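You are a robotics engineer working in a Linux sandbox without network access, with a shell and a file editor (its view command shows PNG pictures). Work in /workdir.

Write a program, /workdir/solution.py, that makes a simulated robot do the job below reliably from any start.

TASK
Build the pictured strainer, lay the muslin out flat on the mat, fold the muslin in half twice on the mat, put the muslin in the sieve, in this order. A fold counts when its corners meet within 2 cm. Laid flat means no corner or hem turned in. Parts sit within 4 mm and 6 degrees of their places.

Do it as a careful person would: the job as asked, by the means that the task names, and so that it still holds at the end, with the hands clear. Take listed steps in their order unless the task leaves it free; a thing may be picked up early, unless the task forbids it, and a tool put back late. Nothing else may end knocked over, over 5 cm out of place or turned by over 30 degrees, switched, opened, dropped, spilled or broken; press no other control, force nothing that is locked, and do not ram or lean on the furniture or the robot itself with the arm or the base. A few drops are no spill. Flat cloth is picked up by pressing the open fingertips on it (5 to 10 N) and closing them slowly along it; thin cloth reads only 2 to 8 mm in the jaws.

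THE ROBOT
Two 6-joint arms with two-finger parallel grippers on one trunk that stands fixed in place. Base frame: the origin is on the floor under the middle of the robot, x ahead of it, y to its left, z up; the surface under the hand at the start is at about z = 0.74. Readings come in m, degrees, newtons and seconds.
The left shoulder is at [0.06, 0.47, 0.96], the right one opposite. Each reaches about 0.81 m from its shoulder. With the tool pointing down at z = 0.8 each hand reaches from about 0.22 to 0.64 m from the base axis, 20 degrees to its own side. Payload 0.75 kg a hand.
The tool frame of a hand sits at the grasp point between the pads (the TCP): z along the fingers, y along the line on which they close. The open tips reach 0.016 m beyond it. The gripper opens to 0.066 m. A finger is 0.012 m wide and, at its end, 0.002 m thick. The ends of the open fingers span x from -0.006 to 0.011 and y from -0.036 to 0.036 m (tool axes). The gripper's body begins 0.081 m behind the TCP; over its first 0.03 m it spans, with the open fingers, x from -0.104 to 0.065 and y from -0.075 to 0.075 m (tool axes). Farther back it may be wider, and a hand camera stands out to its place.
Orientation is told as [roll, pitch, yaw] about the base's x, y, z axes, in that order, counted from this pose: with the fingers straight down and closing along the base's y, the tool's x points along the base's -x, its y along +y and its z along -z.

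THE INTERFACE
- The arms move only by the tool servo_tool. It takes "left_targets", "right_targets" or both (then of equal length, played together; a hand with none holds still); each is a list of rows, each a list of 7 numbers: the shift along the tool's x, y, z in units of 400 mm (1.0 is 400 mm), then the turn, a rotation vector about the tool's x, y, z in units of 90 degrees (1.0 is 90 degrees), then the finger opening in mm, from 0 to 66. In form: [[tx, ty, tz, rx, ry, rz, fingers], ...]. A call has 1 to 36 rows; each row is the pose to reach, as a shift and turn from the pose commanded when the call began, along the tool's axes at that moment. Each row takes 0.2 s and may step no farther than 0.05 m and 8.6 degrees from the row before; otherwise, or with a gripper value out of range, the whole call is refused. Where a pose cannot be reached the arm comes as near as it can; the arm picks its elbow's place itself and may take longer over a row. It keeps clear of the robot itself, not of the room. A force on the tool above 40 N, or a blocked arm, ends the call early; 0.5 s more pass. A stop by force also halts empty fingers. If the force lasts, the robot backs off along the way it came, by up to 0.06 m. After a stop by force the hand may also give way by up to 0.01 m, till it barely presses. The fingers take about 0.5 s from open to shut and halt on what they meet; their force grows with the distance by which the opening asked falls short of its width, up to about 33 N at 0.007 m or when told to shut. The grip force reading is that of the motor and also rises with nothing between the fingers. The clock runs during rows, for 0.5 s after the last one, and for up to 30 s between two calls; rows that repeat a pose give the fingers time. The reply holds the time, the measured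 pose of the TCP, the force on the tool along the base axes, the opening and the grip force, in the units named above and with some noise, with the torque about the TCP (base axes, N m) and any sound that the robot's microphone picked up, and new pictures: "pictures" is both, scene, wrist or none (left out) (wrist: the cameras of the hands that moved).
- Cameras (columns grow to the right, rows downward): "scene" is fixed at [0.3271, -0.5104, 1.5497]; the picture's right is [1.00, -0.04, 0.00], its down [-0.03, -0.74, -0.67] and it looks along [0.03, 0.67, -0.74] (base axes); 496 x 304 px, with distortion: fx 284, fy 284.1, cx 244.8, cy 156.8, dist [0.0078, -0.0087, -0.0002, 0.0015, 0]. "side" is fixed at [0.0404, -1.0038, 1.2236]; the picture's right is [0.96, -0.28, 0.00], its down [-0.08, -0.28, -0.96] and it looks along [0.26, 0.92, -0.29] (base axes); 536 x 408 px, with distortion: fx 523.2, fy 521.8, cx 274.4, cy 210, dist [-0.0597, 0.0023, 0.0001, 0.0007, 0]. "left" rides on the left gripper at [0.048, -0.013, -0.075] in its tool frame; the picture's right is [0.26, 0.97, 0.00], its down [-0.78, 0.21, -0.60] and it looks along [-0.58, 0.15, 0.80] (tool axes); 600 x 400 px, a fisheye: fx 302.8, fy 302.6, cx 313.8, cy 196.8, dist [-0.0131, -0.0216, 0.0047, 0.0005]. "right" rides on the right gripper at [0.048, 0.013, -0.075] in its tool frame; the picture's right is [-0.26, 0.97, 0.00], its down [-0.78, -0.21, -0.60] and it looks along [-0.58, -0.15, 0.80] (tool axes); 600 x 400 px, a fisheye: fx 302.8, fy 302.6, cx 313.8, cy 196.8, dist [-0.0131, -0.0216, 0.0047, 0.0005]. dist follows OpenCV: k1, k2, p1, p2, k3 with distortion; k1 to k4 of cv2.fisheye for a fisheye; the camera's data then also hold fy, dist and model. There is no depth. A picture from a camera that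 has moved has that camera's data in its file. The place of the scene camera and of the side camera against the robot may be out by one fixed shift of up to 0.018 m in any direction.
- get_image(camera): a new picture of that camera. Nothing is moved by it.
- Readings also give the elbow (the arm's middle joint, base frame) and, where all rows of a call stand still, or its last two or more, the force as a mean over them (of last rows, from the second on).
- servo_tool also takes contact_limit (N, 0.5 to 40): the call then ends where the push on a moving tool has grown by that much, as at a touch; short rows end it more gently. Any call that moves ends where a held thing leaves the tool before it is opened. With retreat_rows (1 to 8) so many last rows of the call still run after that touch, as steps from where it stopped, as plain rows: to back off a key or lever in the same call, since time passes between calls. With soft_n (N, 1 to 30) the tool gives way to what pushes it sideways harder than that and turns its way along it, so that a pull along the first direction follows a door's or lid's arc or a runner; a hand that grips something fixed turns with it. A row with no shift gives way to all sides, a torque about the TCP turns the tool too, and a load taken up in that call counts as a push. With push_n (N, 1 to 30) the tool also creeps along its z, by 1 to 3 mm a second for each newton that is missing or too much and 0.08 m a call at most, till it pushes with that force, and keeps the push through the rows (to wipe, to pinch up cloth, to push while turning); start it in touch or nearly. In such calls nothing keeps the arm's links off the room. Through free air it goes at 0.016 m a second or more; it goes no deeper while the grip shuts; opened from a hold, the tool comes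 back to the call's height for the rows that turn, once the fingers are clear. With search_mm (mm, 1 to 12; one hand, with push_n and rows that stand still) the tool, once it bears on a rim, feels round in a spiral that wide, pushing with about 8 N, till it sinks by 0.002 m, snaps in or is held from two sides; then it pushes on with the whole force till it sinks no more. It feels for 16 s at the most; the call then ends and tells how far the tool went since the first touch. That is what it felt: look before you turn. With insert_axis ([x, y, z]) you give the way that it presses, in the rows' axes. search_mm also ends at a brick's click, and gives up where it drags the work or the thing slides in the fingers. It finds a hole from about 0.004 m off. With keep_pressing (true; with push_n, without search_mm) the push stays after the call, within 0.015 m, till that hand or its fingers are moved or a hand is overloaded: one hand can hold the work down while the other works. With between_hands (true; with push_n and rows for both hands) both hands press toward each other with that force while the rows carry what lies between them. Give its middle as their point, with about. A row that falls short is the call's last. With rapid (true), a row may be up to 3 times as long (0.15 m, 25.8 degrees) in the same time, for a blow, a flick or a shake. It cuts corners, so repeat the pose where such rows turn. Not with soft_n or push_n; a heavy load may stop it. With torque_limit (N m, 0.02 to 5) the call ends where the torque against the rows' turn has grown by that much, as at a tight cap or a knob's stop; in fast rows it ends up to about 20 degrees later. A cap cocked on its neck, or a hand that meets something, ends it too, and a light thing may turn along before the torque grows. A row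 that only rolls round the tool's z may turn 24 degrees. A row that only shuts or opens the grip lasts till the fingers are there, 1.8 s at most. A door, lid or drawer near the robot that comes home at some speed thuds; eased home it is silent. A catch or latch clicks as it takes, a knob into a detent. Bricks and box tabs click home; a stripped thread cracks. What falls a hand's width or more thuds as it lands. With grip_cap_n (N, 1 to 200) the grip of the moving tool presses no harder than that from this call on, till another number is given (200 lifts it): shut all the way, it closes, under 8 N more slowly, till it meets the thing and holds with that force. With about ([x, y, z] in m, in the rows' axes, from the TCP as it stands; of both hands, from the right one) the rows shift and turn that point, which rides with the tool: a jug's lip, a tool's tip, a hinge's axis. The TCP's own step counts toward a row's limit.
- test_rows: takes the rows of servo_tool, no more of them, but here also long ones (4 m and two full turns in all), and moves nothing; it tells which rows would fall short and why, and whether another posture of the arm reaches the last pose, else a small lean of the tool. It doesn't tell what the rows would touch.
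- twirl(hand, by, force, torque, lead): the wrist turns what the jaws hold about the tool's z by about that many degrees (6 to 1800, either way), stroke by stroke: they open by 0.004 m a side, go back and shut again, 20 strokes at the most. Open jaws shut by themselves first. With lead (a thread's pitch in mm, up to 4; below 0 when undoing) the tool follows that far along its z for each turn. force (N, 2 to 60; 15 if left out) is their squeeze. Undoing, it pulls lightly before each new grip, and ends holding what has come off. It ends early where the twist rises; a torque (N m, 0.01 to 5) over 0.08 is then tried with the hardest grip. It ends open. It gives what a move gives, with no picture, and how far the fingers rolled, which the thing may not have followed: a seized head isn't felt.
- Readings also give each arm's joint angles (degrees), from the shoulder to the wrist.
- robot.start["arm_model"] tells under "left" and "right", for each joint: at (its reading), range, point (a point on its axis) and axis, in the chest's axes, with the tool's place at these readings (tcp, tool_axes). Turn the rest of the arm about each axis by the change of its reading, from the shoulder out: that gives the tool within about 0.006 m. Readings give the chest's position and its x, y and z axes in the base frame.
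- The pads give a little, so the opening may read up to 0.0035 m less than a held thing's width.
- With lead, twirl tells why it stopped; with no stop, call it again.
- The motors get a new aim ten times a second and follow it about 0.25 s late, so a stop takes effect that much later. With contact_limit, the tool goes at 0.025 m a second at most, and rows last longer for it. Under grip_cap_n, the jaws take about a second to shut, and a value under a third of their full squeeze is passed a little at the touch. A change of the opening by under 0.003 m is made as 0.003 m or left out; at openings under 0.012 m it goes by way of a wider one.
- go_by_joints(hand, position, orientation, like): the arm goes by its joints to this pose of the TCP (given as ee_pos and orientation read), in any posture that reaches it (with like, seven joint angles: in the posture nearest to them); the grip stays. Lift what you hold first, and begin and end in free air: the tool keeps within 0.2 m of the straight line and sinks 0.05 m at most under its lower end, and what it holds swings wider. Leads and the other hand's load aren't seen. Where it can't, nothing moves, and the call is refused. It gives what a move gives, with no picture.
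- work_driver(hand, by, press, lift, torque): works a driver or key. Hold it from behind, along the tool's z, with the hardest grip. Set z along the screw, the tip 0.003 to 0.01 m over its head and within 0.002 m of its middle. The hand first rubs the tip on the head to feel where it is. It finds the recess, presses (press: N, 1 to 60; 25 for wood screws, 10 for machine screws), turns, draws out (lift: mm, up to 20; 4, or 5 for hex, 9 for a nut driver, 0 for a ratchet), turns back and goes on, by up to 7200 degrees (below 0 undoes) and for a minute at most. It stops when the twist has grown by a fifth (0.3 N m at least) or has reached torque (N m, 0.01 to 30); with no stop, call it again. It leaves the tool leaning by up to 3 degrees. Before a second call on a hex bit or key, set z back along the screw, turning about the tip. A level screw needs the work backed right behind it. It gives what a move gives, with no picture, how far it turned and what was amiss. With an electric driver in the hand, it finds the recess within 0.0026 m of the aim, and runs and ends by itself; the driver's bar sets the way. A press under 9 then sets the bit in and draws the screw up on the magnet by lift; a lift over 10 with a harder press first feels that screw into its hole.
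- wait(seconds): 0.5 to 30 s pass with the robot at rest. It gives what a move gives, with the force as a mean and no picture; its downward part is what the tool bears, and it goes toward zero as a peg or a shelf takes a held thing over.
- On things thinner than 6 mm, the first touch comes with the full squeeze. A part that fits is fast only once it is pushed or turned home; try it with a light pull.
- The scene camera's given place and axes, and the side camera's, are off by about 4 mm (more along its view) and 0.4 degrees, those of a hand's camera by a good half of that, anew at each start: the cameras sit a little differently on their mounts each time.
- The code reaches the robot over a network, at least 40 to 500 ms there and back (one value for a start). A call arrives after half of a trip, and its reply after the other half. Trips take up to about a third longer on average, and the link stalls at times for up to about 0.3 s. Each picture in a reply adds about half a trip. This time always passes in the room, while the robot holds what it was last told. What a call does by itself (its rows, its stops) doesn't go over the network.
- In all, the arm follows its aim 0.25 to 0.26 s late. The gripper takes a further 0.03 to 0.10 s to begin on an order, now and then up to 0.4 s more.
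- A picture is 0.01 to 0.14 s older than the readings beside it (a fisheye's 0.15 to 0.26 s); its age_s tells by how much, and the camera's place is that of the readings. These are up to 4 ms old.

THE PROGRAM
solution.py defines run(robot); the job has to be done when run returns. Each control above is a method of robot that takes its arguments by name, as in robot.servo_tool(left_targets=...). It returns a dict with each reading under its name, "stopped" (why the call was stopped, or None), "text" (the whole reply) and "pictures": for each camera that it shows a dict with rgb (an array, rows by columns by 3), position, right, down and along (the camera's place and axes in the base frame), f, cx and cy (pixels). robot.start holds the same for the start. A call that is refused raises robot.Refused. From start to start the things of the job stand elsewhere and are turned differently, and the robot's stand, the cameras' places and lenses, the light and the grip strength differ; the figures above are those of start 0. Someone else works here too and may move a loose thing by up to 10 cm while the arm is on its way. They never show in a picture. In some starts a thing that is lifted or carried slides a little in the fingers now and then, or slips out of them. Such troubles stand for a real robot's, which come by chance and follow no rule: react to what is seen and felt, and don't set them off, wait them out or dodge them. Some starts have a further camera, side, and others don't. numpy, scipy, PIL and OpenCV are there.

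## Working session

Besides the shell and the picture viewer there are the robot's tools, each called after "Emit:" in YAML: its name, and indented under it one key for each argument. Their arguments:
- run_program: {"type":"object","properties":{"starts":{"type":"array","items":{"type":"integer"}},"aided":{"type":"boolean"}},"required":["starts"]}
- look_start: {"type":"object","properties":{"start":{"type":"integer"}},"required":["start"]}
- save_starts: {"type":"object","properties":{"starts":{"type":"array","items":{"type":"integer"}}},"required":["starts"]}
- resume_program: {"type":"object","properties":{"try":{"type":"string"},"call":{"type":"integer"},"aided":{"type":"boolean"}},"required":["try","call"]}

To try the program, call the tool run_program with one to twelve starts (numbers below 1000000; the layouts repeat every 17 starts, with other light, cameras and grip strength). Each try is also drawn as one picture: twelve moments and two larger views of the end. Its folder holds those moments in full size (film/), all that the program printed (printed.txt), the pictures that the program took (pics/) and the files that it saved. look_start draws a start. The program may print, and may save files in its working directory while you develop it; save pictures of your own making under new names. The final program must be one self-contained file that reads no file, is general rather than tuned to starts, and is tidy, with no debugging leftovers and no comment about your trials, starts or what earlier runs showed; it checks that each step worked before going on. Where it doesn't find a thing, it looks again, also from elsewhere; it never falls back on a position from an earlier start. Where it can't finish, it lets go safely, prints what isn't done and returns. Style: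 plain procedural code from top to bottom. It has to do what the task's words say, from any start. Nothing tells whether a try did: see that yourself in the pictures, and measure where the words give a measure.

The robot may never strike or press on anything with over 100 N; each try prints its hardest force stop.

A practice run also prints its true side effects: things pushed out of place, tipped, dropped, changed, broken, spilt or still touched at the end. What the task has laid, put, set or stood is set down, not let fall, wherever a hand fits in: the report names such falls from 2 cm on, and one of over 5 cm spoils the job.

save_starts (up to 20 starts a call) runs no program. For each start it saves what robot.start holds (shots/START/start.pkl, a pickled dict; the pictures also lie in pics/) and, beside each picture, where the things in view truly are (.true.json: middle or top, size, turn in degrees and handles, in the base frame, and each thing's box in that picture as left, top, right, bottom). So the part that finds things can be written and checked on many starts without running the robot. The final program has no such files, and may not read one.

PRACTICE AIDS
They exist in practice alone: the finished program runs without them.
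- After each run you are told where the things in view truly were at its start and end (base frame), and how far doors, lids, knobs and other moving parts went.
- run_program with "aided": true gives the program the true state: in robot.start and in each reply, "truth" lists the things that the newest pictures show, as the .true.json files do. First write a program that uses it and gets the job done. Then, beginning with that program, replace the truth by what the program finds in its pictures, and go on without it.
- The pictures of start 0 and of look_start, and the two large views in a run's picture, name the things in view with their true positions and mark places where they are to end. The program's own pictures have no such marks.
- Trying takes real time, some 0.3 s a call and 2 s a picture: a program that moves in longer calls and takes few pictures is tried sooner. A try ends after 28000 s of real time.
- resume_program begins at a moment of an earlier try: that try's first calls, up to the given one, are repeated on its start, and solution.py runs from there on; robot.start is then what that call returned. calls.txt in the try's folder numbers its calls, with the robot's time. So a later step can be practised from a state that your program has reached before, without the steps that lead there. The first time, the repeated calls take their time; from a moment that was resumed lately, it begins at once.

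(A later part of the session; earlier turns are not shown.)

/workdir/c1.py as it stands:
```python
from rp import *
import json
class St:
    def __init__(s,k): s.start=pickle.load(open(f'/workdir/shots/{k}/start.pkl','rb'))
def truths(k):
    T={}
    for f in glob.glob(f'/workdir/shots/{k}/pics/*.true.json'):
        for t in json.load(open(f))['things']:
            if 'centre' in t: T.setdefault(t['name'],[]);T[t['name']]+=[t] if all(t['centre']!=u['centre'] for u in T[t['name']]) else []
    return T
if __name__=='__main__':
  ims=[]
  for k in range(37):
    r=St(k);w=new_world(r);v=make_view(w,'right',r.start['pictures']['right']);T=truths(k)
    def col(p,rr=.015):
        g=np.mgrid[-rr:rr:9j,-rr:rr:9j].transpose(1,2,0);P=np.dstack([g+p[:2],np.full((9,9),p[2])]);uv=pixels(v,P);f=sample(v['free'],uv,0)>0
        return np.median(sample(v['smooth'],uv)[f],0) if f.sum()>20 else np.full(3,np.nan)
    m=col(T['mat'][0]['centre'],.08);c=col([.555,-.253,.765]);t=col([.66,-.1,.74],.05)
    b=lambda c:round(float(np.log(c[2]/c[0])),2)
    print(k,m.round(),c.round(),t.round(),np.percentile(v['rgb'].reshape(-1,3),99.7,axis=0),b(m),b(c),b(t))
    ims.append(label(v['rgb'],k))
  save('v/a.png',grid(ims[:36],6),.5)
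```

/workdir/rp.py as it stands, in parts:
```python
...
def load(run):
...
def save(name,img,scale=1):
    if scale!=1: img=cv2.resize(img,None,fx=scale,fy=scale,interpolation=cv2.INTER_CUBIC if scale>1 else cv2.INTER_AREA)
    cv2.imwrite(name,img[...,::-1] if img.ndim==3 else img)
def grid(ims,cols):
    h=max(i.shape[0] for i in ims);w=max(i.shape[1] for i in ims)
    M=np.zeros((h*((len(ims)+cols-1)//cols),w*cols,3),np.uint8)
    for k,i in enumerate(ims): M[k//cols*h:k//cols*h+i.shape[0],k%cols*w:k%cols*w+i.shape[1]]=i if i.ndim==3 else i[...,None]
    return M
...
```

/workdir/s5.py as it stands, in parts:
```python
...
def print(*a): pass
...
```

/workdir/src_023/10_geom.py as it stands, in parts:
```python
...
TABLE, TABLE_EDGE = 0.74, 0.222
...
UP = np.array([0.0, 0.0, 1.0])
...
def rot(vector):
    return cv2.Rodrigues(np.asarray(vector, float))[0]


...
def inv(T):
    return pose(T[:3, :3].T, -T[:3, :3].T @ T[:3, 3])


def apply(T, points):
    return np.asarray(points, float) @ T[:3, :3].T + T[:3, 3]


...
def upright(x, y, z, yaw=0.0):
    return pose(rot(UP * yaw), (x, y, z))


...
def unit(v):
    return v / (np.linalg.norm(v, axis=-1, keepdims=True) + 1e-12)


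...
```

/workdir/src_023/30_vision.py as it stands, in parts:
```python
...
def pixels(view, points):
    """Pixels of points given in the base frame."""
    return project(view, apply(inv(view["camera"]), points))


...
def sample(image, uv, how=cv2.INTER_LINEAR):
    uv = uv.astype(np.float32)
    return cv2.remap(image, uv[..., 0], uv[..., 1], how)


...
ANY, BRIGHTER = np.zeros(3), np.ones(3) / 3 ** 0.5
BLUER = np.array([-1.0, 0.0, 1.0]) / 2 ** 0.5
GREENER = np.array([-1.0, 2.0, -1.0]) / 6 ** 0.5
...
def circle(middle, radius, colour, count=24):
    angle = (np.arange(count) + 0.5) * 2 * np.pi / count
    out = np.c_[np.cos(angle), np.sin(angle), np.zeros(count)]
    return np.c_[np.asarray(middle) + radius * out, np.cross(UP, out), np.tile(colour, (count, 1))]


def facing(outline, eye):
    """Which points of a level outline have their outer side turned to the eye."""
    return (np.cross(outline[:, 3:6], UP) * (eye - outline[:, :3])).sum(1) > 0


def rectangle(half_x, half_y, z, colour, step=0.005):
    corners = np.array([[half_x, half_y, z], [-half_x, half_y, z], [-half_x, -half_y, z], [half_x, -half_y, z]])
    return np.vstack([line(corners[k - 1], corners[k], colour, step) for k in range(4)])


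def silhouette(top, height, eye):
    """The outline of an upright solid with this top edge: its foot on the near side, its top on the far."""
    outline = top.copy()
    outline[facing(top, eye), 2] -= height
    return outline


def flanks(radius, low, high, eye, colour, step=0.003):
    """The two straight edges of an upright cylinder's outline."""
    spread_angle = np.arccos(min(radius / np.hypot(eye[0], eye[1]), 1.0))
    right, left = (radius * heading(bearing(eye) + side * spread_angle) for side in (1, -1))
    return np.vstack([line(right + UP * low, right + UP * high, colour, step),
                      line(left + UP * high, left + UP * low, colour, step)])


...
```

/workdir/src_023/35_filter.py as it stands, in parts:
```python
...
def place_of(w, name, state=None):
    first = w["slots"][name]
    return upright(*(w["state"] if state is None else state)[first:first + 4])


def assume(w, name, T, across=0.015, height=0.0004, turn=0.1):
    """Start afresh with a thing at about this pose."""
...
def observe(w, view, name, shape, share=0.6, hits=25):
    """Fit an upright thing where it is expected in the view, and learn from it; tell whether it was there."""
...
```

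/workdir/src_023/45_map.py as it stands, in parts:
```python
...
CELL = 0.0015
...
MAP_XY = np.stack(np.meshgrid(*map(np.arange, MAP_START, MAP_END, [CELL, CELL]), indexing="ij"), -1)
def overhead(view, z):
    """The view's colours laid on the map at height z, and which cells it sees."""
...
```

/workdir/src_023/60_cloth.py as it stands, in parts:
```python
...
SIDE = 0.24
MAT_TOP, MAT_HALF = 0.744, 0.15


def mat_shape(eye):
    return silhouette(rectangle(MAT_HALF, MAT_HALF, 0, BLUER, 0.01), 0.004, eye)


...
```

View /workdir/v/a.png

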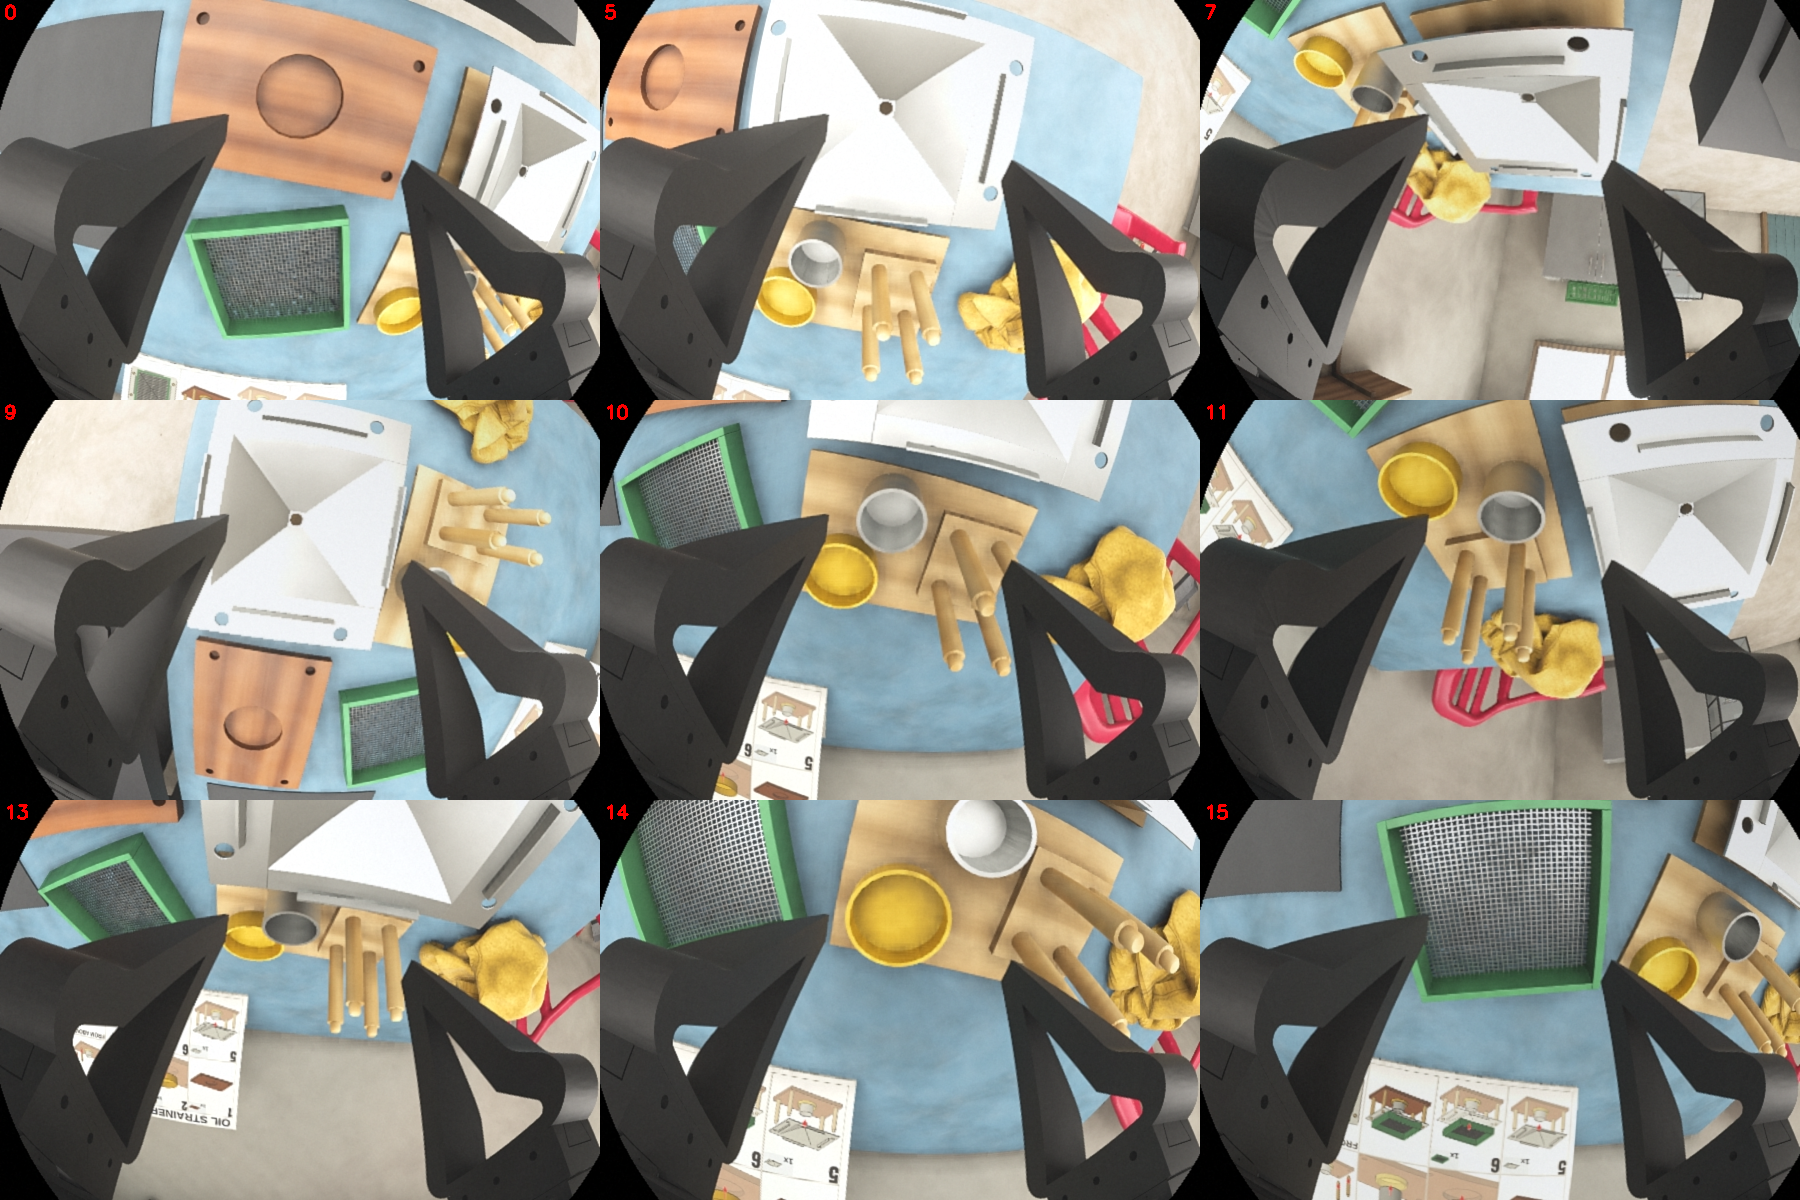

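```bash
cd /workdir && cat > q2.py <<'E'
from rp import *
import json
for s in range(17):
    T={}
    for f in glob.glob(f'shots/{s}/pics/*.true.json'):
        for t in json.load(open(f))['things']:
            if 'centre' in t and 'yaw' in t: T[(t['name'],tuple(t['centre']))]=t
    g=lambda n:[t for k,t in T.items() if k[0]==n]
    b=g('leg board')[0];B=inv(upright(*b['centre'],np.radians(b['yaw'])))
    f=lambda n:sorted((apply(B,t['centre'])[:2]*1e3).round().astype(int).tolist() for t in g(n))
    P=lambda n:(g(n)[0]['centre'][:2],g(n)[0]['yaw'])
    print(s,P('leg board'),f('drip dish'),f('catch can'),f('strainer post'),'base',P('strainer base'),'hop',P('tin hopper'),'sv',P('sieve'))
print(set(k[0] for k in T))
E
python3 q2.py; grep -n "strainer base" runs/026_start9/printed.txt | head; python3 - <<'E'
import pickle
s,L=pickle.load(open('/workdir/runs/026_start9/log.pkl','rb'))
last={}
for i,(n,k,r) in enumerate(L):
    for t in r.get('truth',[]):
        if 'centre' in t and t['name'] in('strainer base','mat','sieve','tin hopper'):
            v=(tuple(t['centre']),t['yaw'])
            if last.get(t['name'])!=v: print(i,r['t'],t['name'],v,r['left_ee_pos']); last[t['name']]=v
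E
```

```text
0 ([0.549, 0.605], -85.0) [[65, 36]] [[30, -46]] [[-85, -30], [-85, 29], [-40, -30], [-40, 30]] base ([0.333, 0.348], -89.0) hop ([0.332, 0.662], -89.0) sv ([0.544, 0.368], -97.0)
1 ([0.549, 0.614], -91.0) [[65, 35]] [[30, -46]] [[-86, 31], [-85, -29], [-41, 30], [-40, -30]] base ([0.338, 0.353], -87.0) hop ([0.335, 0.661], -85.0) sv ([0.57, 0.355], -97.0)
0 0.8 strainer base ((0.334, 0.371, 0.748), -91.0) [0.1963, 0.8029, 0.9944]
0 0.8 tin hopper ((0.324, 0.645, 0.784), -79.0) [0.1963, 0.8029, 0.9944]
0 0.8 sieve ((0.54, 0.351, 0.757), -93.0) [0.1963, 0.8029, 0.9944]
0 0.8 mat ((0.424, 0.059, 0.742), -97.0) [0.1963, 0.8029, 0.9944]
55 170.2 strainer base ((0.283, 0.363, 0.748), -90.0) [0.4116, 0.1976, 0.7757]
91 280.1 mat ((0.424, 0.059, 0.742), -96.0) [0.5123, 0.1084, 0.761]Traceback (most recent call last):
  File "/workdir/q2.py", line 9, in <module>
    b=g('leg board')[0];B=inv(upright(*b['centre'],np.radians(b['yaw'])))
      ~~~~~~~~~~~~~~^^^
IndexError: list index out of range
```

```bash
cd /workdir && cat > q2.py <<'E'
from rp import *
import json
for s in range(17):
    T={}
    for f in [f for q in (s,s+17,s+34) for f in glob.glob(f'shots/{q}/pics/*.true.json')]:
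        for t in json.load(open(f))['things']:
            if 'centre' in t and 'yaw' in t: T[(t['name'],tuple(t['centre']))]=t
    g=lambda n:[t for k,t in T.items() if k[0]==n]
    P=lambda n:(*g(n)[0]['centre'][:2],g(n)[0]['yaw']) if g(n) else None
    b=(g('leg board') or g('drip dish'))[0];B=inv(upright(*b['centre'],np.radians(b['yaw'])))
    f=lambda n:sorted((apply(B,t['centre'])[:2]*1e3).round().astype(int).tolist() for t in g(n))
    print(s,P('leg board'),f('drip dish'),f('catch can'),f('strainer post')[:2],'base',P('strainer base'),'hop',P('tin hopper'),'sv',P('sieve'))
for r in ('015','023','026'):
  for d in glob.glob(f'runs/{r}_start*'):
    s,L=pickle.load(open(d+'/log.pkl','rb'));last={}
    for i,(n,k,r) in enumerate([(0,0,s)]+L):
        for t in r.get('truth',[]):
            if 'centre' in t and t['name'] not in('muslin','strainer post'):
                v=np.array(t['centre'])
                if t['name'] in last and np.linalg.norm(last[t['name']][0]-v)>.015: print(d,last[t['name']][1],i,r['t'],t['name'],last[t['name']][0],v,r['left_ee_pos'],r['right_ee_pos'])
                last[t['name']]=v,i
E
python3 q2.py
```

```text
0 (0.549, 0.605, -85.0) [[65, 36]] [[30, -46], [31, -46]] [[-85, -30], [-85, 29]] base (0.333, 0.348, -89.0) hop (0.332, 0.662, -89.0) sv (0.544, 0.368, -97.0)
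1 (0.549, 0.614, -91.0) [[65, 35]] [[30, -46]] [[-86, 31], [-85, -29]] base (0.338, 0.353, -87.0) hop (0.335, 0.661, -85.0) sv (0.57, 0.355, -97.0)
2 (0.554, 0.612, -85.0) [[65, 36]] [[30, -46]] [[-85, -30], [-85, 30]] base (0.298, 0.404, -93.0) hop (0.342, 0.697, -93.0) sv (0.535, 0.376, -98.0)
3 (0.54, 0.61, -90.0) [[65, 36]] [[30, -46]] [[-85, -30], [-85, 30]] base (0.322, 0.379, -101.0) hop (0.322, 0.697, -91.0) sv (0.553, 0.385, -94.0)
4 (0.543, 0.619, -90.0) [[65, 36]] [[30, -46]] [[-85, -30], [-85, 30]] base (0.309, 0.37, -89.0) hop (0.344, 0.689, -92.0) sv (0.535, 0.37, -85.0)
5 None [[0, 0]] [[-35, -83]] [[-151, -67], [-150, -6]] base (0.332, 0.385, -89.0) hop (0.314, 0.655, -90.0) sv (0.532, 0.363, -87.0)
6 (0.54, 0.615, -94.0) [[66, 36]] [[29, -46]] [[-85, -29], [-84, 31]] base (0.317, 0.357, -92.0) hop (0.335, 0.638, -90.0) sv (0.534, 0.366, -75.0)
7 (0.54, 0.61, -90.0) [[65, 36]] [[30, -46]] [[-85, -30], [-85, 30]] base (0.304, 0.397, -94.0) hop (0.308, 0.692, -86.0) sv (0.514, 0.369, -96.0)
8 None [[0, 0]] [[-35, -82]] [[-150, -65], [-150, -5]] base (0.311, 0.392, -99.0) hop (0.318, 0.679, -96.0) sv (0.545, 0.365, -104.0)
9 None [[0, 0]] [[-35, -82]] [[-150, -65], [-150, -5]] base (0.334, 0.371, -91.0) hop (0.324, 0.645, -79.0) sv (0.54, 0.351, -93.0)
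10 (0.54, 0.61, -90.0) [[65, 36]] [[30, -46]] [[-85, -30], [-85, 30]] base (0.316, 0.353, -96.0) hop (0.343, 0.636, -88.0) sv (0.588, 0.359, -87.0)
11 (0.555, 0.612, -85.0) [[64, 37]] [[30, -46]] [[-86, 30], [-85, -31]] base (0.317, 0.344, -87.0) hop (0.341, 0.636, -94.0) sv (0.539, 0.364, -79.0)
12 (0.534, 0.618, -90.0) [[65, 36]] [[30, -46]] [[-85, -30], [-85, 30]] base (0.32, 0.392, -89.0) hop (0.338, 0.663, -88.0) sv (0.56, 0.37, -89.0)
13 (0.542, 0.608, -91.0) [[64, 36]] [[30, -46]] [[-86, 30], [-85, -30]] base (0.315, 0.342, -91.0) hop (0.316, 0.659, -83.0) sv (0.575, 0.348, -87.0)
14 (0.537, 0.601, -90.0) [[64, 37]] [[30, -45]] [[-86, 30], [-85, -30]] base (0.327, 0.362, -87.0) hop (0.341, 0.628, -91.0) sv (0.58, 0.375, -86.0)
15 None [[0, 0]] [[-35, -83]] [[-151, -8], [-150, -68]] base (0.298, 0.375, -90.0) hop (0.327, 0.644, -88.0) sv (0.576, 0.348, -93.0)
16 (0.552, 0.603, -94.0) [[66, 36]] [[30, -46]] [[-85, -30], [-84, 30]] base (0.327, 0.392, -84.0) hop (0.331, 0.672, -85.0) sv (0.546, 0.359, -88.0)
runs/026_start9 55 56 170.2 strainer base [0.334 0.371 0.748] [0.283 0.363 0.748] [0.4116, 0.1976, 0.7757] [0.3493, -0.0619, 0.7782]
```

```bash
cd /workdir && cat > q3.py <<'E'
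from rp import *
w,V,tr=pickle.load(open('m1.pkl','rb'))
print(np.degrees(w['left']['range']))
def ortho(v,To,half,res):
    X,Y=np.meshgrid(np.arange(-half[0],half[0],res),np.arange(half[1],-half[1],-res));uv=pixels(v,apply(To,np.stack([X,Y,0*X],-1)))
    return sample(v['rgb'],uv,cv2.INTER_CUBIC)
def crop(v,P,half=45,sc=5):
    u=pixels(v,np.array(P)).astype(int);im=np.pad(v['rgb'],((half,half),(half,half),(0,0)))[u[1]:u[1]+2*half,u[0]:u[0]+2*half]
    return cv2.resize(im,None,fx=sc,fy=sc,interpolation=cv2.INTER_CUBIC)
sh=np.array([.0115,.004,0])
ims=[crop(V[k],[.545,.677,.84]+sh,60,3.75) for k in (10,11,13,14)]+[crop(V[k],[.492,.589,.79]+sh) for k in (11,14)]+[crop(V[14],[.571,.547,.77]+sh,60,3.75),crop(V[11],[.571,.547,.77]+sh,60,3.75)]
save('v/a.png',grid(ims,4))
E
python3 q3.py; cat fake.py | head -70
```

```text
[[-175.  175.]
 [-104.   70.]
 [   2.  178.]
 [-175.  175.]
 [-105.  126.]
 [-175.  175.]]
"""a kinematic stand-in for the robot, to catch slips in the code before a real try"""
import sys,pickle,numpy as np,cv2,os,json,glob
src=open('/workdir/solution.py').read();G={};exec(compile(src,'solution.py','exec'),G);globals().update({k:v for k,v in G.items() if k not in('print','__builtins__')})
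from c1 import truths
class Fake:
    class Refused(Exception): pass
    def __init__(s,k,poly):
        s.start=pickle.load(open(f'/workdir/shots/{k}/start.pkl','rb'));s.T=truths(k);s.start['truth']=[t for v in s.T.values() for t in v]
        s.w=new_world(s);s.aim={h:s.w[h]['read'] for h in HANDS};s.op={h:.066 for h in HANDS};s.t=0;s.polys=poly;s.n=0;s.q={h:s.w[h]['q'] for h in HANDS}
    def pic(s,h):
        p=dict(s.start['pictures'][h]);p['camera']=s.pose[h]@s.w[h]['mount'];uv=np.stack(np.indices((400,600))[::-1],-1).astype(float)
        d=sight_lines(p,uv);o=p['camera'][:3,3];P=o+d*((.744-o[2])/np.minimum(d[...,2],-1e-3))[...,None]
        m=s.T['mat'][0];L=apply(inv(upright(*m['centre'],np.radians(m['yaw']))),P);im=np.zeros((400,600,3),np.uint8)+np.uint8([150,190,215]);im[np.abs(L[...,:2]).max(2)<.15]=110
        poly=np.array(s.polys[min(s.n,len(s.polys)-1)]);poly=poly+(m['centre'][:2] if s.n else 0)
        im[(cross2(np.roll(poly,-1,0)-poly,P[...,None,:2]-poly)>0).all(2)]=245;p['rgb']=im;del p['camera'];return p
    def reply(s,hands=(),pictures='none'):
        r={'t':s.t,'stopped':None,'text':'','truth':s.start['truth']};s.pose={}
        for h in HANDS:
            q=solve_joints(s.w[h],s.aim[h],s.q[h])
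            if q is None: q=s.q[h];r['text']+=h+' hand out of reach'
            if ((q<s.w[h]['range'][:,0])|(q>s.w[h]['range'][:,1])).any(): print('JOINT LIMIT',h,np.degrees(q))
            s.q[h]=q;q=q+softness(s.w[h],q)[0];z=tip_of(chain(s.w[h],q)[0])[2];q=q if z>.744 else solve_joints(s.w[h],raised(chain(s.w[h],q)[0],.744-z),q);T=s.pose[h]=chain(s.w[h],q)[0];R=T[:3,:3]@DOWN
            r.update({h+'_ee_pos':T[:3,3],h+'_orientation':np.degrees([np.arctan2(R[2,1],R[2,2]),-np.arcsin(R[2,0]),np.arctan2(R[1,0],R[0,0])]),h+'_joint angles':np.insert(np.degrees(q),2,0),h+'_opening':s.op[h],h+'_wrist_force':[0,0,0],h+'_grasp_force':0})
        r['pictures']={h:s.pic(h) for h in hands} if pictures in('wrist','both') else {}
        return r
    def go_by_joints(s,hand,position,orientation,like):
        r,p,y=np.radians(orientation);s.aim[hand]=pose(tool_axes(y,p,r),position);s.t+=1;return s.reply()
    def get_image(s,camera): return {'pictures':{camera:s.pic(camera)} if camera in HANDS else {}}
    def wait(s,seconds): return s.reply()
    def servo_tool(s,pictures='none',**k):
        hs=[h for h in HANDS if h+'_targets' in k];A={h:s.aim[h] for h in hs};was=min(s.op.values());worst=np.ones(2)
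        for i in range(len(k[hs[0]+'_targets'])):
            for h in hs:
                r=np.array(k[h+'_targets'][i]);T=A[h]@from6(np.r_[r[:3]*.4,r[3:6]*np.pi/2]);d=to6(inv(s.aim[h])@T)
                assert np.linalg.norm(d[:3])<.05*(1+2*k.get('rapid',0)) and np.linalg.norm(d[3:])<.15*(1+2*k.get('rapid',0)),d
                s.aim[h]=T;s.op[h]=max(r[6]/1e3,.0016);q=solve_joints(s.w[h],T,s.q[h]);s.q[h]=s.q[h] if q is None else q
            B={h:arm_balls(s.w,h,s.aim[h]) for h in HANDS};g=gap_between(*B.values())
            b=s.T['strainer base'][0];rl=room_left(B['left'],[(upright(*b['centre'][:2],.868,np.radians(b['yaw'])),.122,.096),(upright(*b['centre'][:2],.892,np.radians(b['yaw'])),.088,.088)])
            worst=np.minimum(worst,[g,rl])
            s.t+=.2
        if worst.min()<0: print('CLASH call',len(G['_LOG']),worst)
        if was<.003 and min(s.op.values())>.003 and 15<min(s.op.values())*1e3<17: s.n+=1
        s.t+=.7;return s.reply(hs,pictures)
POLY=[[[.5,-.29],[.62,-.3],[.63,-.22],[.54,-.18],[.49,-.23]],[[0,-.17],[.06,.03],[0,.11],[-.04,.04]],[[-.07,-.2],[.1,-.04],[-.07,.12]],[[-.12,-.13],[.1,-.12],[.12,.1],[-.08,.1]],[[-.12,-.13],[.12,-.13],[.12,.11],[-.12,.11]],[[-.12,-.13],[.0,-.13],[.0,.11],[-.12,.11]],[[-.12,-.13],[.0,-.13],[.0,-.01],[-.12,-.01]]]
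if __name__=='__main__':
    os.makedirs('/tmp/fk',exist_ok=True);os.chdir('/tmp/fk')
    for k in map(int,sys.argv[1:]):
        G['_LOG'].clear();G['_OUT'].clear();print('start',k);G['run'](Fake(k,POLY))
```

View /workdir/v/a.png

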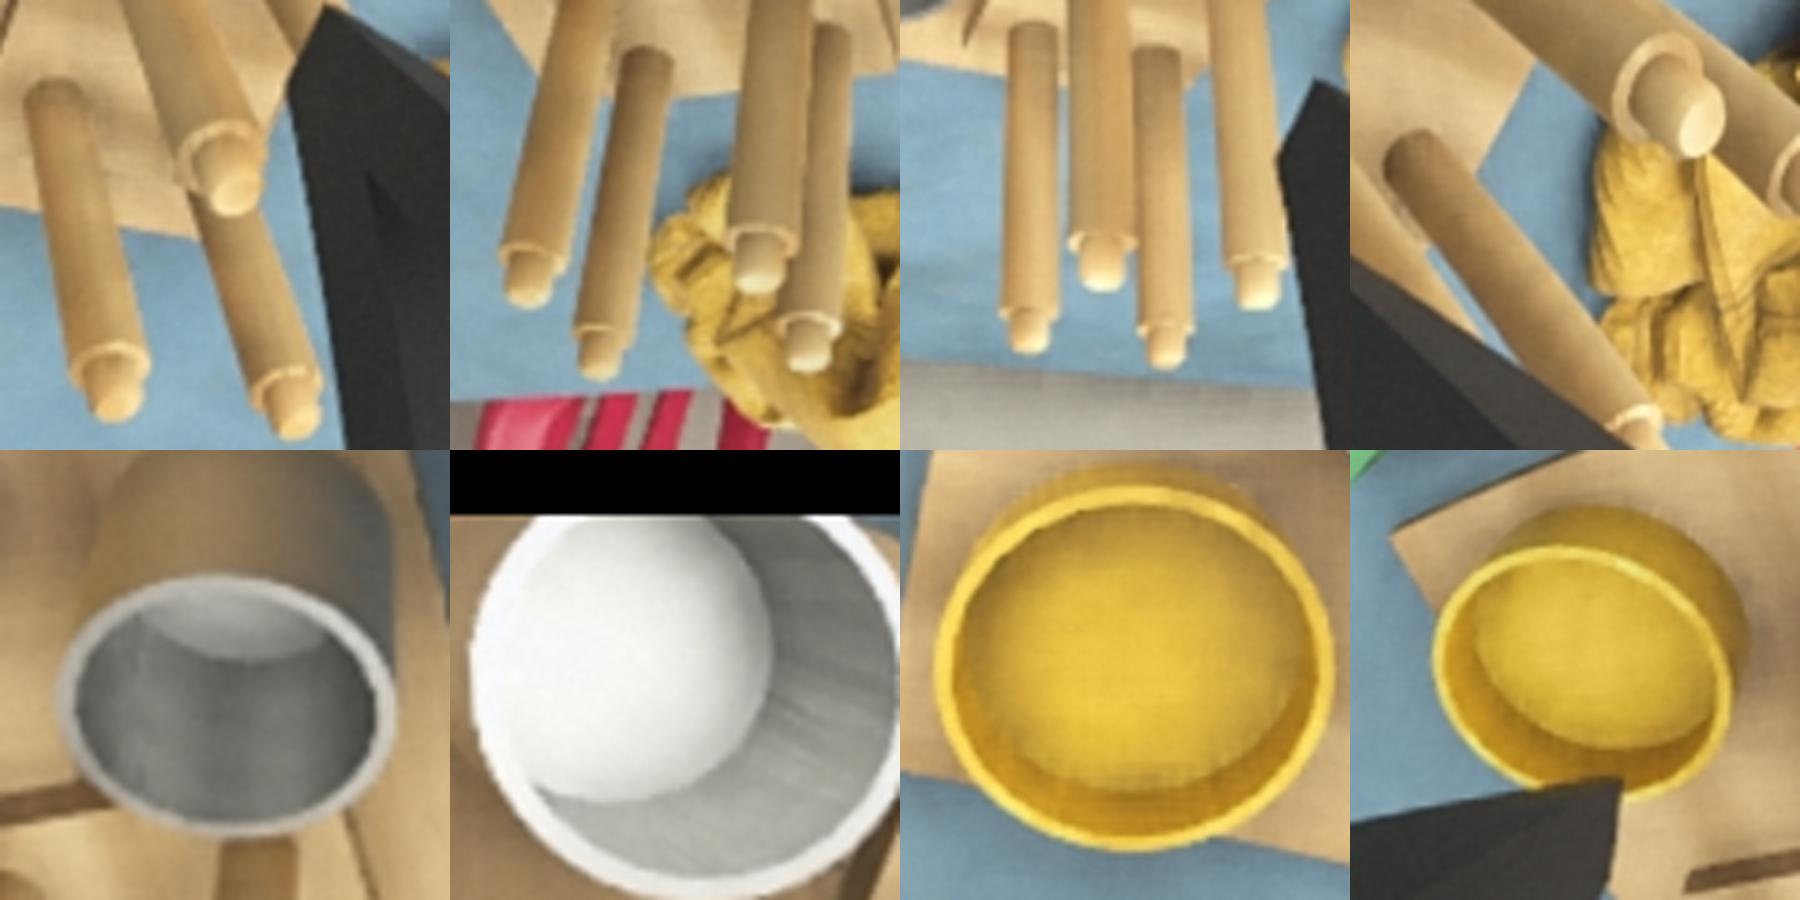

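```bash
cd /workdir && cp -r src src_026 && cat > src/50_things.py <<'E'


# ---------------------------------------------------------------- the rigid things
# A thing's frame lies in the middle of its top; the hopper's on its plate, a post's on its upper shoulder.

MAT_TOP, MAT_HALF = 0.744, 0.15
HOLES = np.array([[x, y, 0.0] for x in (-0.106, 0.106) for y in (-0.06, 0.06)])
POSTS = ["post %d" % k for k in range(1, 5)]


def mat_shape(eye):
    return silhouette(rectangle(MAT_HALF, MAT_HALF, 0, BLUER, 0.01), 0.004, eye)


def base_shape(eye):
    return np.vstack([silhouette(rectangle(0.122, 0.085, 0, BLUER), 0.016, eye)]
                     + [circle(hole, 0.0065, BRIGHTER, 10) for hole in HOLES])


def dish_shape(_):
    return np.vstack([circle([0, 0, 0], 0.039, unit(np.array([-1, -1, 0.3])), 48), circle([0, 0, 0], 0.036, BRIGHTER, 48)])


def can_shape(_):
    return np.vstack([circle([0, 0, 0], radius, ANY, 40) for radius in (0.028, 0.025)])


def post_shape(eye):
    shoulder, foot = circle([0, 0, 0], 0.009, -BRIGHTER, 24), circle([0, 0, -0.1], 0.009, ANY, 24)
    tip = circle([0, 0, 0.011], 0.0043, ANY, 16)
    return np.vstack([flanks(0.009, -0.098, -0.002, eye, ANY), flanks(0.006, 0.002, 0.009, eye, ANY, 0.002),
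                      shoulder[facing(shoulder, eye)], foot[facing(foot, eye)], tip[~facing(tip, eye)]])


def hopper_shape(eye):
    plate = silhouette(rectangle(0.12, 0.096, 0, ANY), 0.002, eye)
    return np.vstack([plate[np.abs(plate[:, 0]) > 0.056]] + [circle(hole, 0.007, ANY, 12) for hole in HOLES])


def sieve_shape(eye):
    inner = rectangle(0.079, 0.079, 0, GREENER)
    return np.vstack([silhouette(rectangle(0.088, 0.088, 0, -GREENER), 0.034, eye), inner[facing(inner, eye)]])


def described(shape, half, top, above, below, period, tint, leeway, rim=1.0):
    """A thing's outline and half sizes, where its frame lies at the start, how far it reaches above and below that,
    after what turn it looks the same (0 if round), its tint with the leeway, and how wide a rim shows that tint."""
    return {"shape": shape, "half": half, "top": top, "above": above, "below": below, "period": period,
            "tint": np.array(tint), "leeway": np.array(leeway), "rim": rim}


THINGS = {
    "mat": described(mat_shape, (MAT_HALF, MAT_HALF), MAT_TOP, 0, 0.004, np.pi / 2, (0.19, -0.08, -0.55), (0.14, 0.12, 0.4)),
    "base": described(base_shape, (0.122, 0.085), 0.756, 0, 0.016, np.pi, (0.5, -0.3, -0.2), (0.13, 0.16, 0.45)),
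    "dish": described(dish_shape, (0.039, 0.039), 0.772, 0, 0.024, 0, (0.4, -1.2, 0.0), (0.25, 0.6, 0.7)),
    "can": described(can_shape, (0.028, 0.028), 0.8, 0, 0.052, 0, (0.21, -0.12, -0.1), (0.11, 0.11, 0.7)),
    "hopper": described(hopper_shape, (0.12, 0.096), 0.806, 0.01, 0.054, np.pi, (0.21, -0.11, 0.15), (0.11, 0.11, 0.5)),
    "sieve": described(sieve_shape, (0.088, 0.088), 0.774, 0, 0.034, np.pi / 2, (-0.25, -0.38, -0.4), (0.25, 0.25, 0.9), 0.009),
    **dict.fromkeys(POSTS, described(post_shape, (0.009, 0.009), 0.86, 0.011, 0.111, 0, (0.38, -0.45, -0.1), (0.2, 0.3, 0.7)))}


def tints(colour):
    """Log ratios of red and of blue to green, and the log of green."""
    logs = np.log(colour + 6.0)
    return np.stack([logs[..., 0] - logs[..., 1], logs[..., 2] - logs[..., 1], logs[..., 1]], -1)


def likeness(view, colour, thing):
    """From 0 to 1, how much colours in a view are like a thing's; tints count from that of the table."""
    if "table" not in view:
        table, seen = overhead(view, TABLE)
        own = tints(table[seen][::5]) if seen.any() else np.zeros((1, 3))
        blueness = own[:, 1] - own[:, 0]
        view["table"] = np.median(own[blueness >= np.percentile(blueness, 95) - 0.12], 0)
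    off = (tints(colour) - view["table"] - thing["tint"]) / thing["leeway"]
    return 1 / (1 + (off ** 2).sum(-1) ** 3)


def stencil(thing, yaw, step):
    """Weights that sum to 1 over what shows the thing's tint, and to -1 over a band round it."""
    half = np.array(thing["half"])
    count = int((np.linalg.norm(half) + 0.014) / step)
    local = (np.stack(np.indices((2 * count + 1,) * 2), -1) - count) * step @ rot(UP * yaw)[:2, :2]
    beyond = (np.abs(local) - half).max(2) if thing["period"] else np.linalg.norm(local, axis=2) - half[0]
    inside, band = (beyond < 0) & (beyond > -thing["rim"]), (beyond > 0) & (beyond < 0.014)
    return (inside / inside.sum() - band / band.sum()).astype(np.float32)


def match_tint(view, thing, z):
    """The poses at height z where the view shows a patch most like the thing, best first."""
    colour, seen = overhead(view, z)
    evidence = ((likeness(view, colour, thing) - 0.5) * seen)[::2, ::2].astype(np.float32)
    yaws = np.arange(0, max(thing["period"], 0.01), 0.07)
    scores = np.array([cv2.filter2D(evidence, -1, stencil(thing, yaw, 2 * CELL), borderType=cv2.BORDER_CONSTANT) for yaw in yaws])
    view["_scores"] = []  # DEV
    return [upright(*xy, z, yaws[scores[:, row, column].argmax()])
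            for xy, row, column in peaks(scores.max(0), MAP_XY[::2, ::2], 0.33, 0.04, 2, view["_scores"])]


def peaks(scores, places, least, apart, count, log=[]):
    """The places of the highest scores, with their rows and columns."""
    scores, found = scores.copy(), []
    while len(found) < count and scores.max() > least:
        row, column = np.unravel_index(scores.argmax(), scores.shape)
        log.append(round(float(scores.max()), 2))  # DEV
        found.append((places[row, column], row, column))
        scores[np.linalg.norm(places - places[row, column], axis=2) < apart] = -1
    return found


def match_posts(views, z):
    """The poses where these views agree best on an upright post with its shoulder at height z."""
    places, thing = MAP_XY[::2, MAP_XY.shape[1] // 2::2], THINGS[POSTS[0]]
    tops, total, count = np.c_[places.reshape(-1, 2), np.full(places[..., 0].size, z)], 0.0, 0.0
    for view in views:
        across = unit(np.cross(UP, tops - view["camera"][:3, 3]))[:, None]
        axis = tops[:, None] - UP * np.linspace(0.004, 0.094, 7)[:, None]
        middle = pixels(view, axis)
        side = pixels(view, axis + 0.009 * across) - middle
        colours = [sample(view["smooth"], (middle + share * side).transpose(1, 0, 2)) for share in (-1.35, -0.65, 0, 0.65, 1.35)]
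        edges = [np.minimum(np.linalg.norm(colours[k] - colours[k + 1], axis=2) / 30, 1) for k in (0, 3)]
        free = sample(view["free"], middle.transpose(1, 0, 2), cv2.INTER_NEAREST)
        wooden = np.min([likeness(view, colour, thing) for colour in colours[1:4]], 0)
        total, count = total + (free * wooden * np.sqrt(edges[0] * edges[1])).mean(0), count + free.mean(0)
    scores = (total / (count + 1.0)).reshape(places.shape[:2])
    views[0]["_scores"], views[0]["_map"] = [], scores  # DEV
    return [upright(*xy, z) for xy, _, _ in peaks(scores, places, 0.2, 0.025, 7, views[0]["_scores"])]
E
python3 - <<'E'
import re
s=open('/workdir/src/60_cloth.py').read()
s=s.replace('''MAT_TOP, MAT_HALF = 0.744, 0.15


def mat_shape(eye):
    return silhouette(rectangle(MAT_HALF, MAT_HALF, 0, BLUER, 0.01), 0.004, eye)
''','')
open('/workdir/src/60_cloth.py','w').write(s)
E
cat > q4.py <<'E'
from rp import *
import time
w,V,tr=pickle.load(open('m1.pkl','rb'))
sh=place_of(w,'strainer base')[:3,3]-[*tr['strainer base']['centre'][:2],.756]
N={'mat':'mat','base':'strainer base','dish':'drip dish','can':'catch can','hopper':'tin hopper','sieve':'sieve'}
for k,v in enumerate(V):
    o=[];t0=time.time()
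    for n in N:
        c=match_tint(v,THINGS[n],THINGS[n]['top']);t=np.array(tr[N[n]]['centre'])+sh
        o.append(n+':'+','.join('%.2f/%d'%(s,1e3*np.linalg.norm((T[:3,3]-t)[:2])) for T,s in zip(c,v['_scores'])))
    print(k,' '.join('%-22s'%x for x in o),round(time.time()-t0,1))
for ks in ((5,10),(5,11),(10,11,12),(5,9,10),(10,),(11,)):
    t0=time.time();c=match_posts([V[k] for k in ks],.86);print(ks,[((T[:2,3]-sh[:2]).round(3).tolist(),s) for T,s in zip(c,V[ks[0]]['_scores'])],round(time.time()-t0,1))
print([t['centre'] for t in load('005')[0]['truth'] if t['name']=='strainer post'])
E
python3 q4.py
```

```text
0 mat:                   base:0.69/1,0.50/40    dish:                  can:0.47/261,0.37/436  hopper:0.56/4,0.37/38  sieve:0.63/5,0.34/38   1.0
1 mat:0.46/5,0.42/44     base:0.64/1,0.46/43    dish:0.40/3            can:0.48/193,0.43/2    hopper:                sieve:0.53/26          1.0
2 mat:                   base:0.64/2,0.45/43    dish:                  can:0.49/382,0.42/3    hopper:0.49/10,0.43/33 sieve:0.40/27          1.0
3 mat:                   base:0.66/1,0.44/40    dish:                  can:0.40/458,0.36/283  hopper:                sieve:                 1.0
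4 mat:                   base:0.62/2,0.40/43    dish:                  can:0.40/189,0.38/405  hopper:                sieve:                 1.0
5 mat:                   base:0.38/2,0.33/53    dish:0.36/5            can:0.72/2,0.42/382    hopper:0.61/1,0.44/41  sieve:                 1.0
6 mat:                   base:                  dish:                  can:0.79/2,0.37/377    hopper:0.54/3,0.36/38  sieve:                 1.0
7 mat:                   base:                  dish:0.39/8            can:0.40/316,0.37/304  hopper:0.51/33,0.40/10 sieve:                 1.0
8 mat:                   base:                  dish:                  can:0.39/173           hopper:0.49/4,0.35/37  sieve:                 1.0
9 mat:                   base:0.87/2,0.51/43    dish:                  can:0.40/330,0.39/307  hopper:0.67/1,0.43/43  sieve:0.36/5           1.0
10 mat:                   base:                  dish:0.58/5,0.36/308   can:0.93/2,0.56/260    hopper:                sieve:                 1.0
11 mat:                   base:                  dish:0.67/8            can:0.84/3,0.49/263    hopper:0.50/4,0.39/37  sieve:                 1.0
12 mat:                   base:                  dish:0.82/5,0.44/256   can:0.92/2,0.43/283    hopper:                sieve:0.36/1           1.0
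13 mat:                   base:                  dish:0.55/1            can:0.76/2,0.44/162    hopper:0.48/10,0.39/52 sieve:0.40/32          1.0
14 mat:                   base:                  dish:0.81/3,0.35/305   can:0.71/1,0.48/262    hopper:                sieve:                 1.0
15 mat:                   base:                  dish:0.40/16           can:0.70/2,0.48/277    hopper:                sieve:0.59/1           0.9
16 mat:                   base:                  dish:                  can:0.45/7,0.39/372    hopper:                sieve:0.62/2           0.9
17 mat:                   base:                  dish:                  can:0.46/277,0.44/458  hopper:                sieve:0.62/1           0.9Traceback (most recent call last):
  File "/workdir/q4.py", line 13, in <module>
    t0=time.time();c=match_posts([V[k] for k in ks],.86);print(ks,[((T[:2,3]-sh[:2]).round(3).tolist(),s) for T,s in zip(c,V[ks[0]]['_scores'])],round(time.time()-t0,1))
                     ~~~~~~~~~~~^^^^^^^^^^^^^^^^^^^^^^^^
  File "<string>", line 972, in match_posts
  File "<string>", line 396, in sample
cv2.error: OpenCV(4.12.0) /io/opencv/modules/imgproc/src/imgwarp.cpp:1713: error: (-215:Assertion failed) dst.cols < SHRT_MAX && dst.rows < SHRT_MAX && src.cols < SHRT_MAX && src.rows < SHRT_MAX in function 'remap'
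```

```bash
cd /workdir && python3 - <<'E'
s=open('/workdir/src/50_things.py').read()
i=s.index('def match_posts')
s=s[:i]+'''def match_posts(views, z):
    """The poses where these views agree best on an upright post with its shoulder at height z."""
    places, total, count = MAP_XY[::2, MAP_XY.shape[1] // 2::2], 0.0, 0.0
    for view in views:
        for depth in np.linspace(0.004, 0.094, 7):
            axis = np.dstack([places, np.full(places.shape[:2], z - depth)])
            middle = pixels(view, axis)
            side = pixels(view, axis + 0.009 * unit(np.cross(UP, axis - view["camera"][:3, 3]))) - middle
            colours = [sample(view["smooth"], middle + share * side) for share in (-1.4, -0.6, 0.6, 1.4)]
            edges = [np.minimum(np.linalg.norm(colours[k] - colours[k + 1], axis=2) / 30, 1) for k in (0, 2)]
            wooden = np.minimum(*(likeness(view, colour, THINGS[POSTS[0]]) for colour in colours[1:3]))
            free = sample(view["free"], middle, cv2.INTER_NEAREST)
            total, count = total + free * wooden * np.sqrt(edges[0] * edges[1]), count + free
    views[0]["_scores"], views[0]["_map"] = [], total / (count + 7.0)  # DEV
    return [upright(*xy, z) for xy, _, _ in peaks(total / (count + 7.0), places, 0.2, 0.025, 7, views[0]["_scores"])]
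'''
open('/workdir/src/50_things.py','w').write(s)
s=open('q4.py').read().replace("for k,v in enumerate(V):","for k,v in enumerate(V[:0]):")
open('q4.py','w').write(s)
E
python3 q4.py
```

```text
(5, 10) [([0.507, 0.654], 0.63), ([0.57, 0.696], 0.62), ([0.579, 0.654], 0.6), ([0.483, 0.627], 0.57), ([0.516, 0.702], 0.55), ([0.486, 0.69], 0.51), ([0.462, 0.66], 0.51)] 0.2
(5, 11) [([0.513, 0.702], 0.64), ([0.576, 0.696], 0.61), ([0.507, 0.654], 0.6), ([0.561, 0.651], 0.58), ([0.522, 0.678], 0.51), ([0.537, 0.711], 0.48), ([0.495, 0.627], 0.47)] 0.2
(10, 11, 12) [([0.516, 0.66], 0.68), ([0.579, 0.702], 0.68), ([0.513, 0.702], 0.64), ([0.561, 0.651], 0.62), ([0.504, 0.633], 0.53), ([0.54, 0.627], 0.52), ([0.54, 0.675], 0.52)] 0.3
(5, 9, 10) [([0.57, 0.696], 0.7), ([0.513, 0.657], 0.67), ([0.579, 0.654], 0.65), ([0.51, 0.699], 0.64), ([0.483, 0.627], 0.64), ([0.486, 0.654], 0.6), ([0.486, 0.69], 0.56)] 0.3
(10,) [([0.525, 0.663], 0.5), ([0.579, 0.702], 0.47), ([0.576, 0.657], 0.47), ([0.546, 0.678], 0.46), ([0.462, 0.615], 0.46), ([0.483, 0.63], 0.45), ([0.501, 0.648], 0.44)] 0.1
(11,) [([0.522, 0.678], 0.49), ([0.522, 0.726], 0.49), ([0.513, 0.654], 0.49), ([0.546, 0.636], 0.48), ([0.564, 0.663], 0.47), ([0.513, 0.702], 0.47), ([0.576, 0.702], 0.47)] 0.1
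[[0.517, 0.702, 0.81], [0.513, 0.657, 0.81], [0.577, 0.697, 0.81], [0.573, 0.653, 0.81]]
```

```bash
cd /workdir && python3 - <<'E'
s=open('/workdir/src/50_things.py').read()
s=s.replace("for depth in np.linspace(0.004, 0.094, 7):","for depth in (-0.034, -0.024, 0.002, 0.008, 0.02, 0.04, 0.06, 0.08, 0.095, 0.118):")
s=s.replace("            total, count = total + free * wooden * np.sqrt(edges[0] * edges[1]), count + free\n","            total = total + (1 if 0 < depth < 0.1 else -1) * free * wooden * np.sqrt(edges[0] * edges[1])\n            count = count + 0.7 * free\n")
s=s.replace("places, total, count = MAP_XY[::2, MAP_XY.shape[1] // 2::2]","places, total, count = MAP_XY[:, MAP_XY.shape[1] // 2:]")
open('/workdir/src/50_things.py','w').write(s)
E
cat >> q4.py <<'E'
import copy
for ks in ((5,10,11),(5,9,10),(10,12)):
  for T in match_posts([V[k] for k in ks],.86):
    w2=copy.deepcopy(w);assume(w2,'p',T,.004,.0005);o=[]
    _p=print;print=lambda *a:0
    for k in ks: g=observe(w2,V[k],'p',post_shape,.5,15);o.append((g,w2['last_fit']['hits'],round(float(w2['last_fit']['share']),2)))
    print=_p;print(ks,(T[:2,3]-sh[:2]).round(3),(place_of(w2,'p')[:2,3]-sh[:2]).round(4),o)
E
python3 q4.py
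```

```text
Traceback (most recent call last):
  File "/workdir/q4.py", line 13, in <module>
    t0=time.time();c=match_posts([V[k] for k in ks],.86);print(ks,[((T[:2,3]-sh[:2]).round(3).tolist(),s) for T,s in zip(c,V[ks[0]]['_scores'])],round(time.time()-t0,1))
                     ~~~~~~~~~~~^^^^^^^^^^^^^^^^^^^^^^^^
  File "<string>", line 975, in match_posts
OverflowError: Python integer -1 out of bounds for uint8
```

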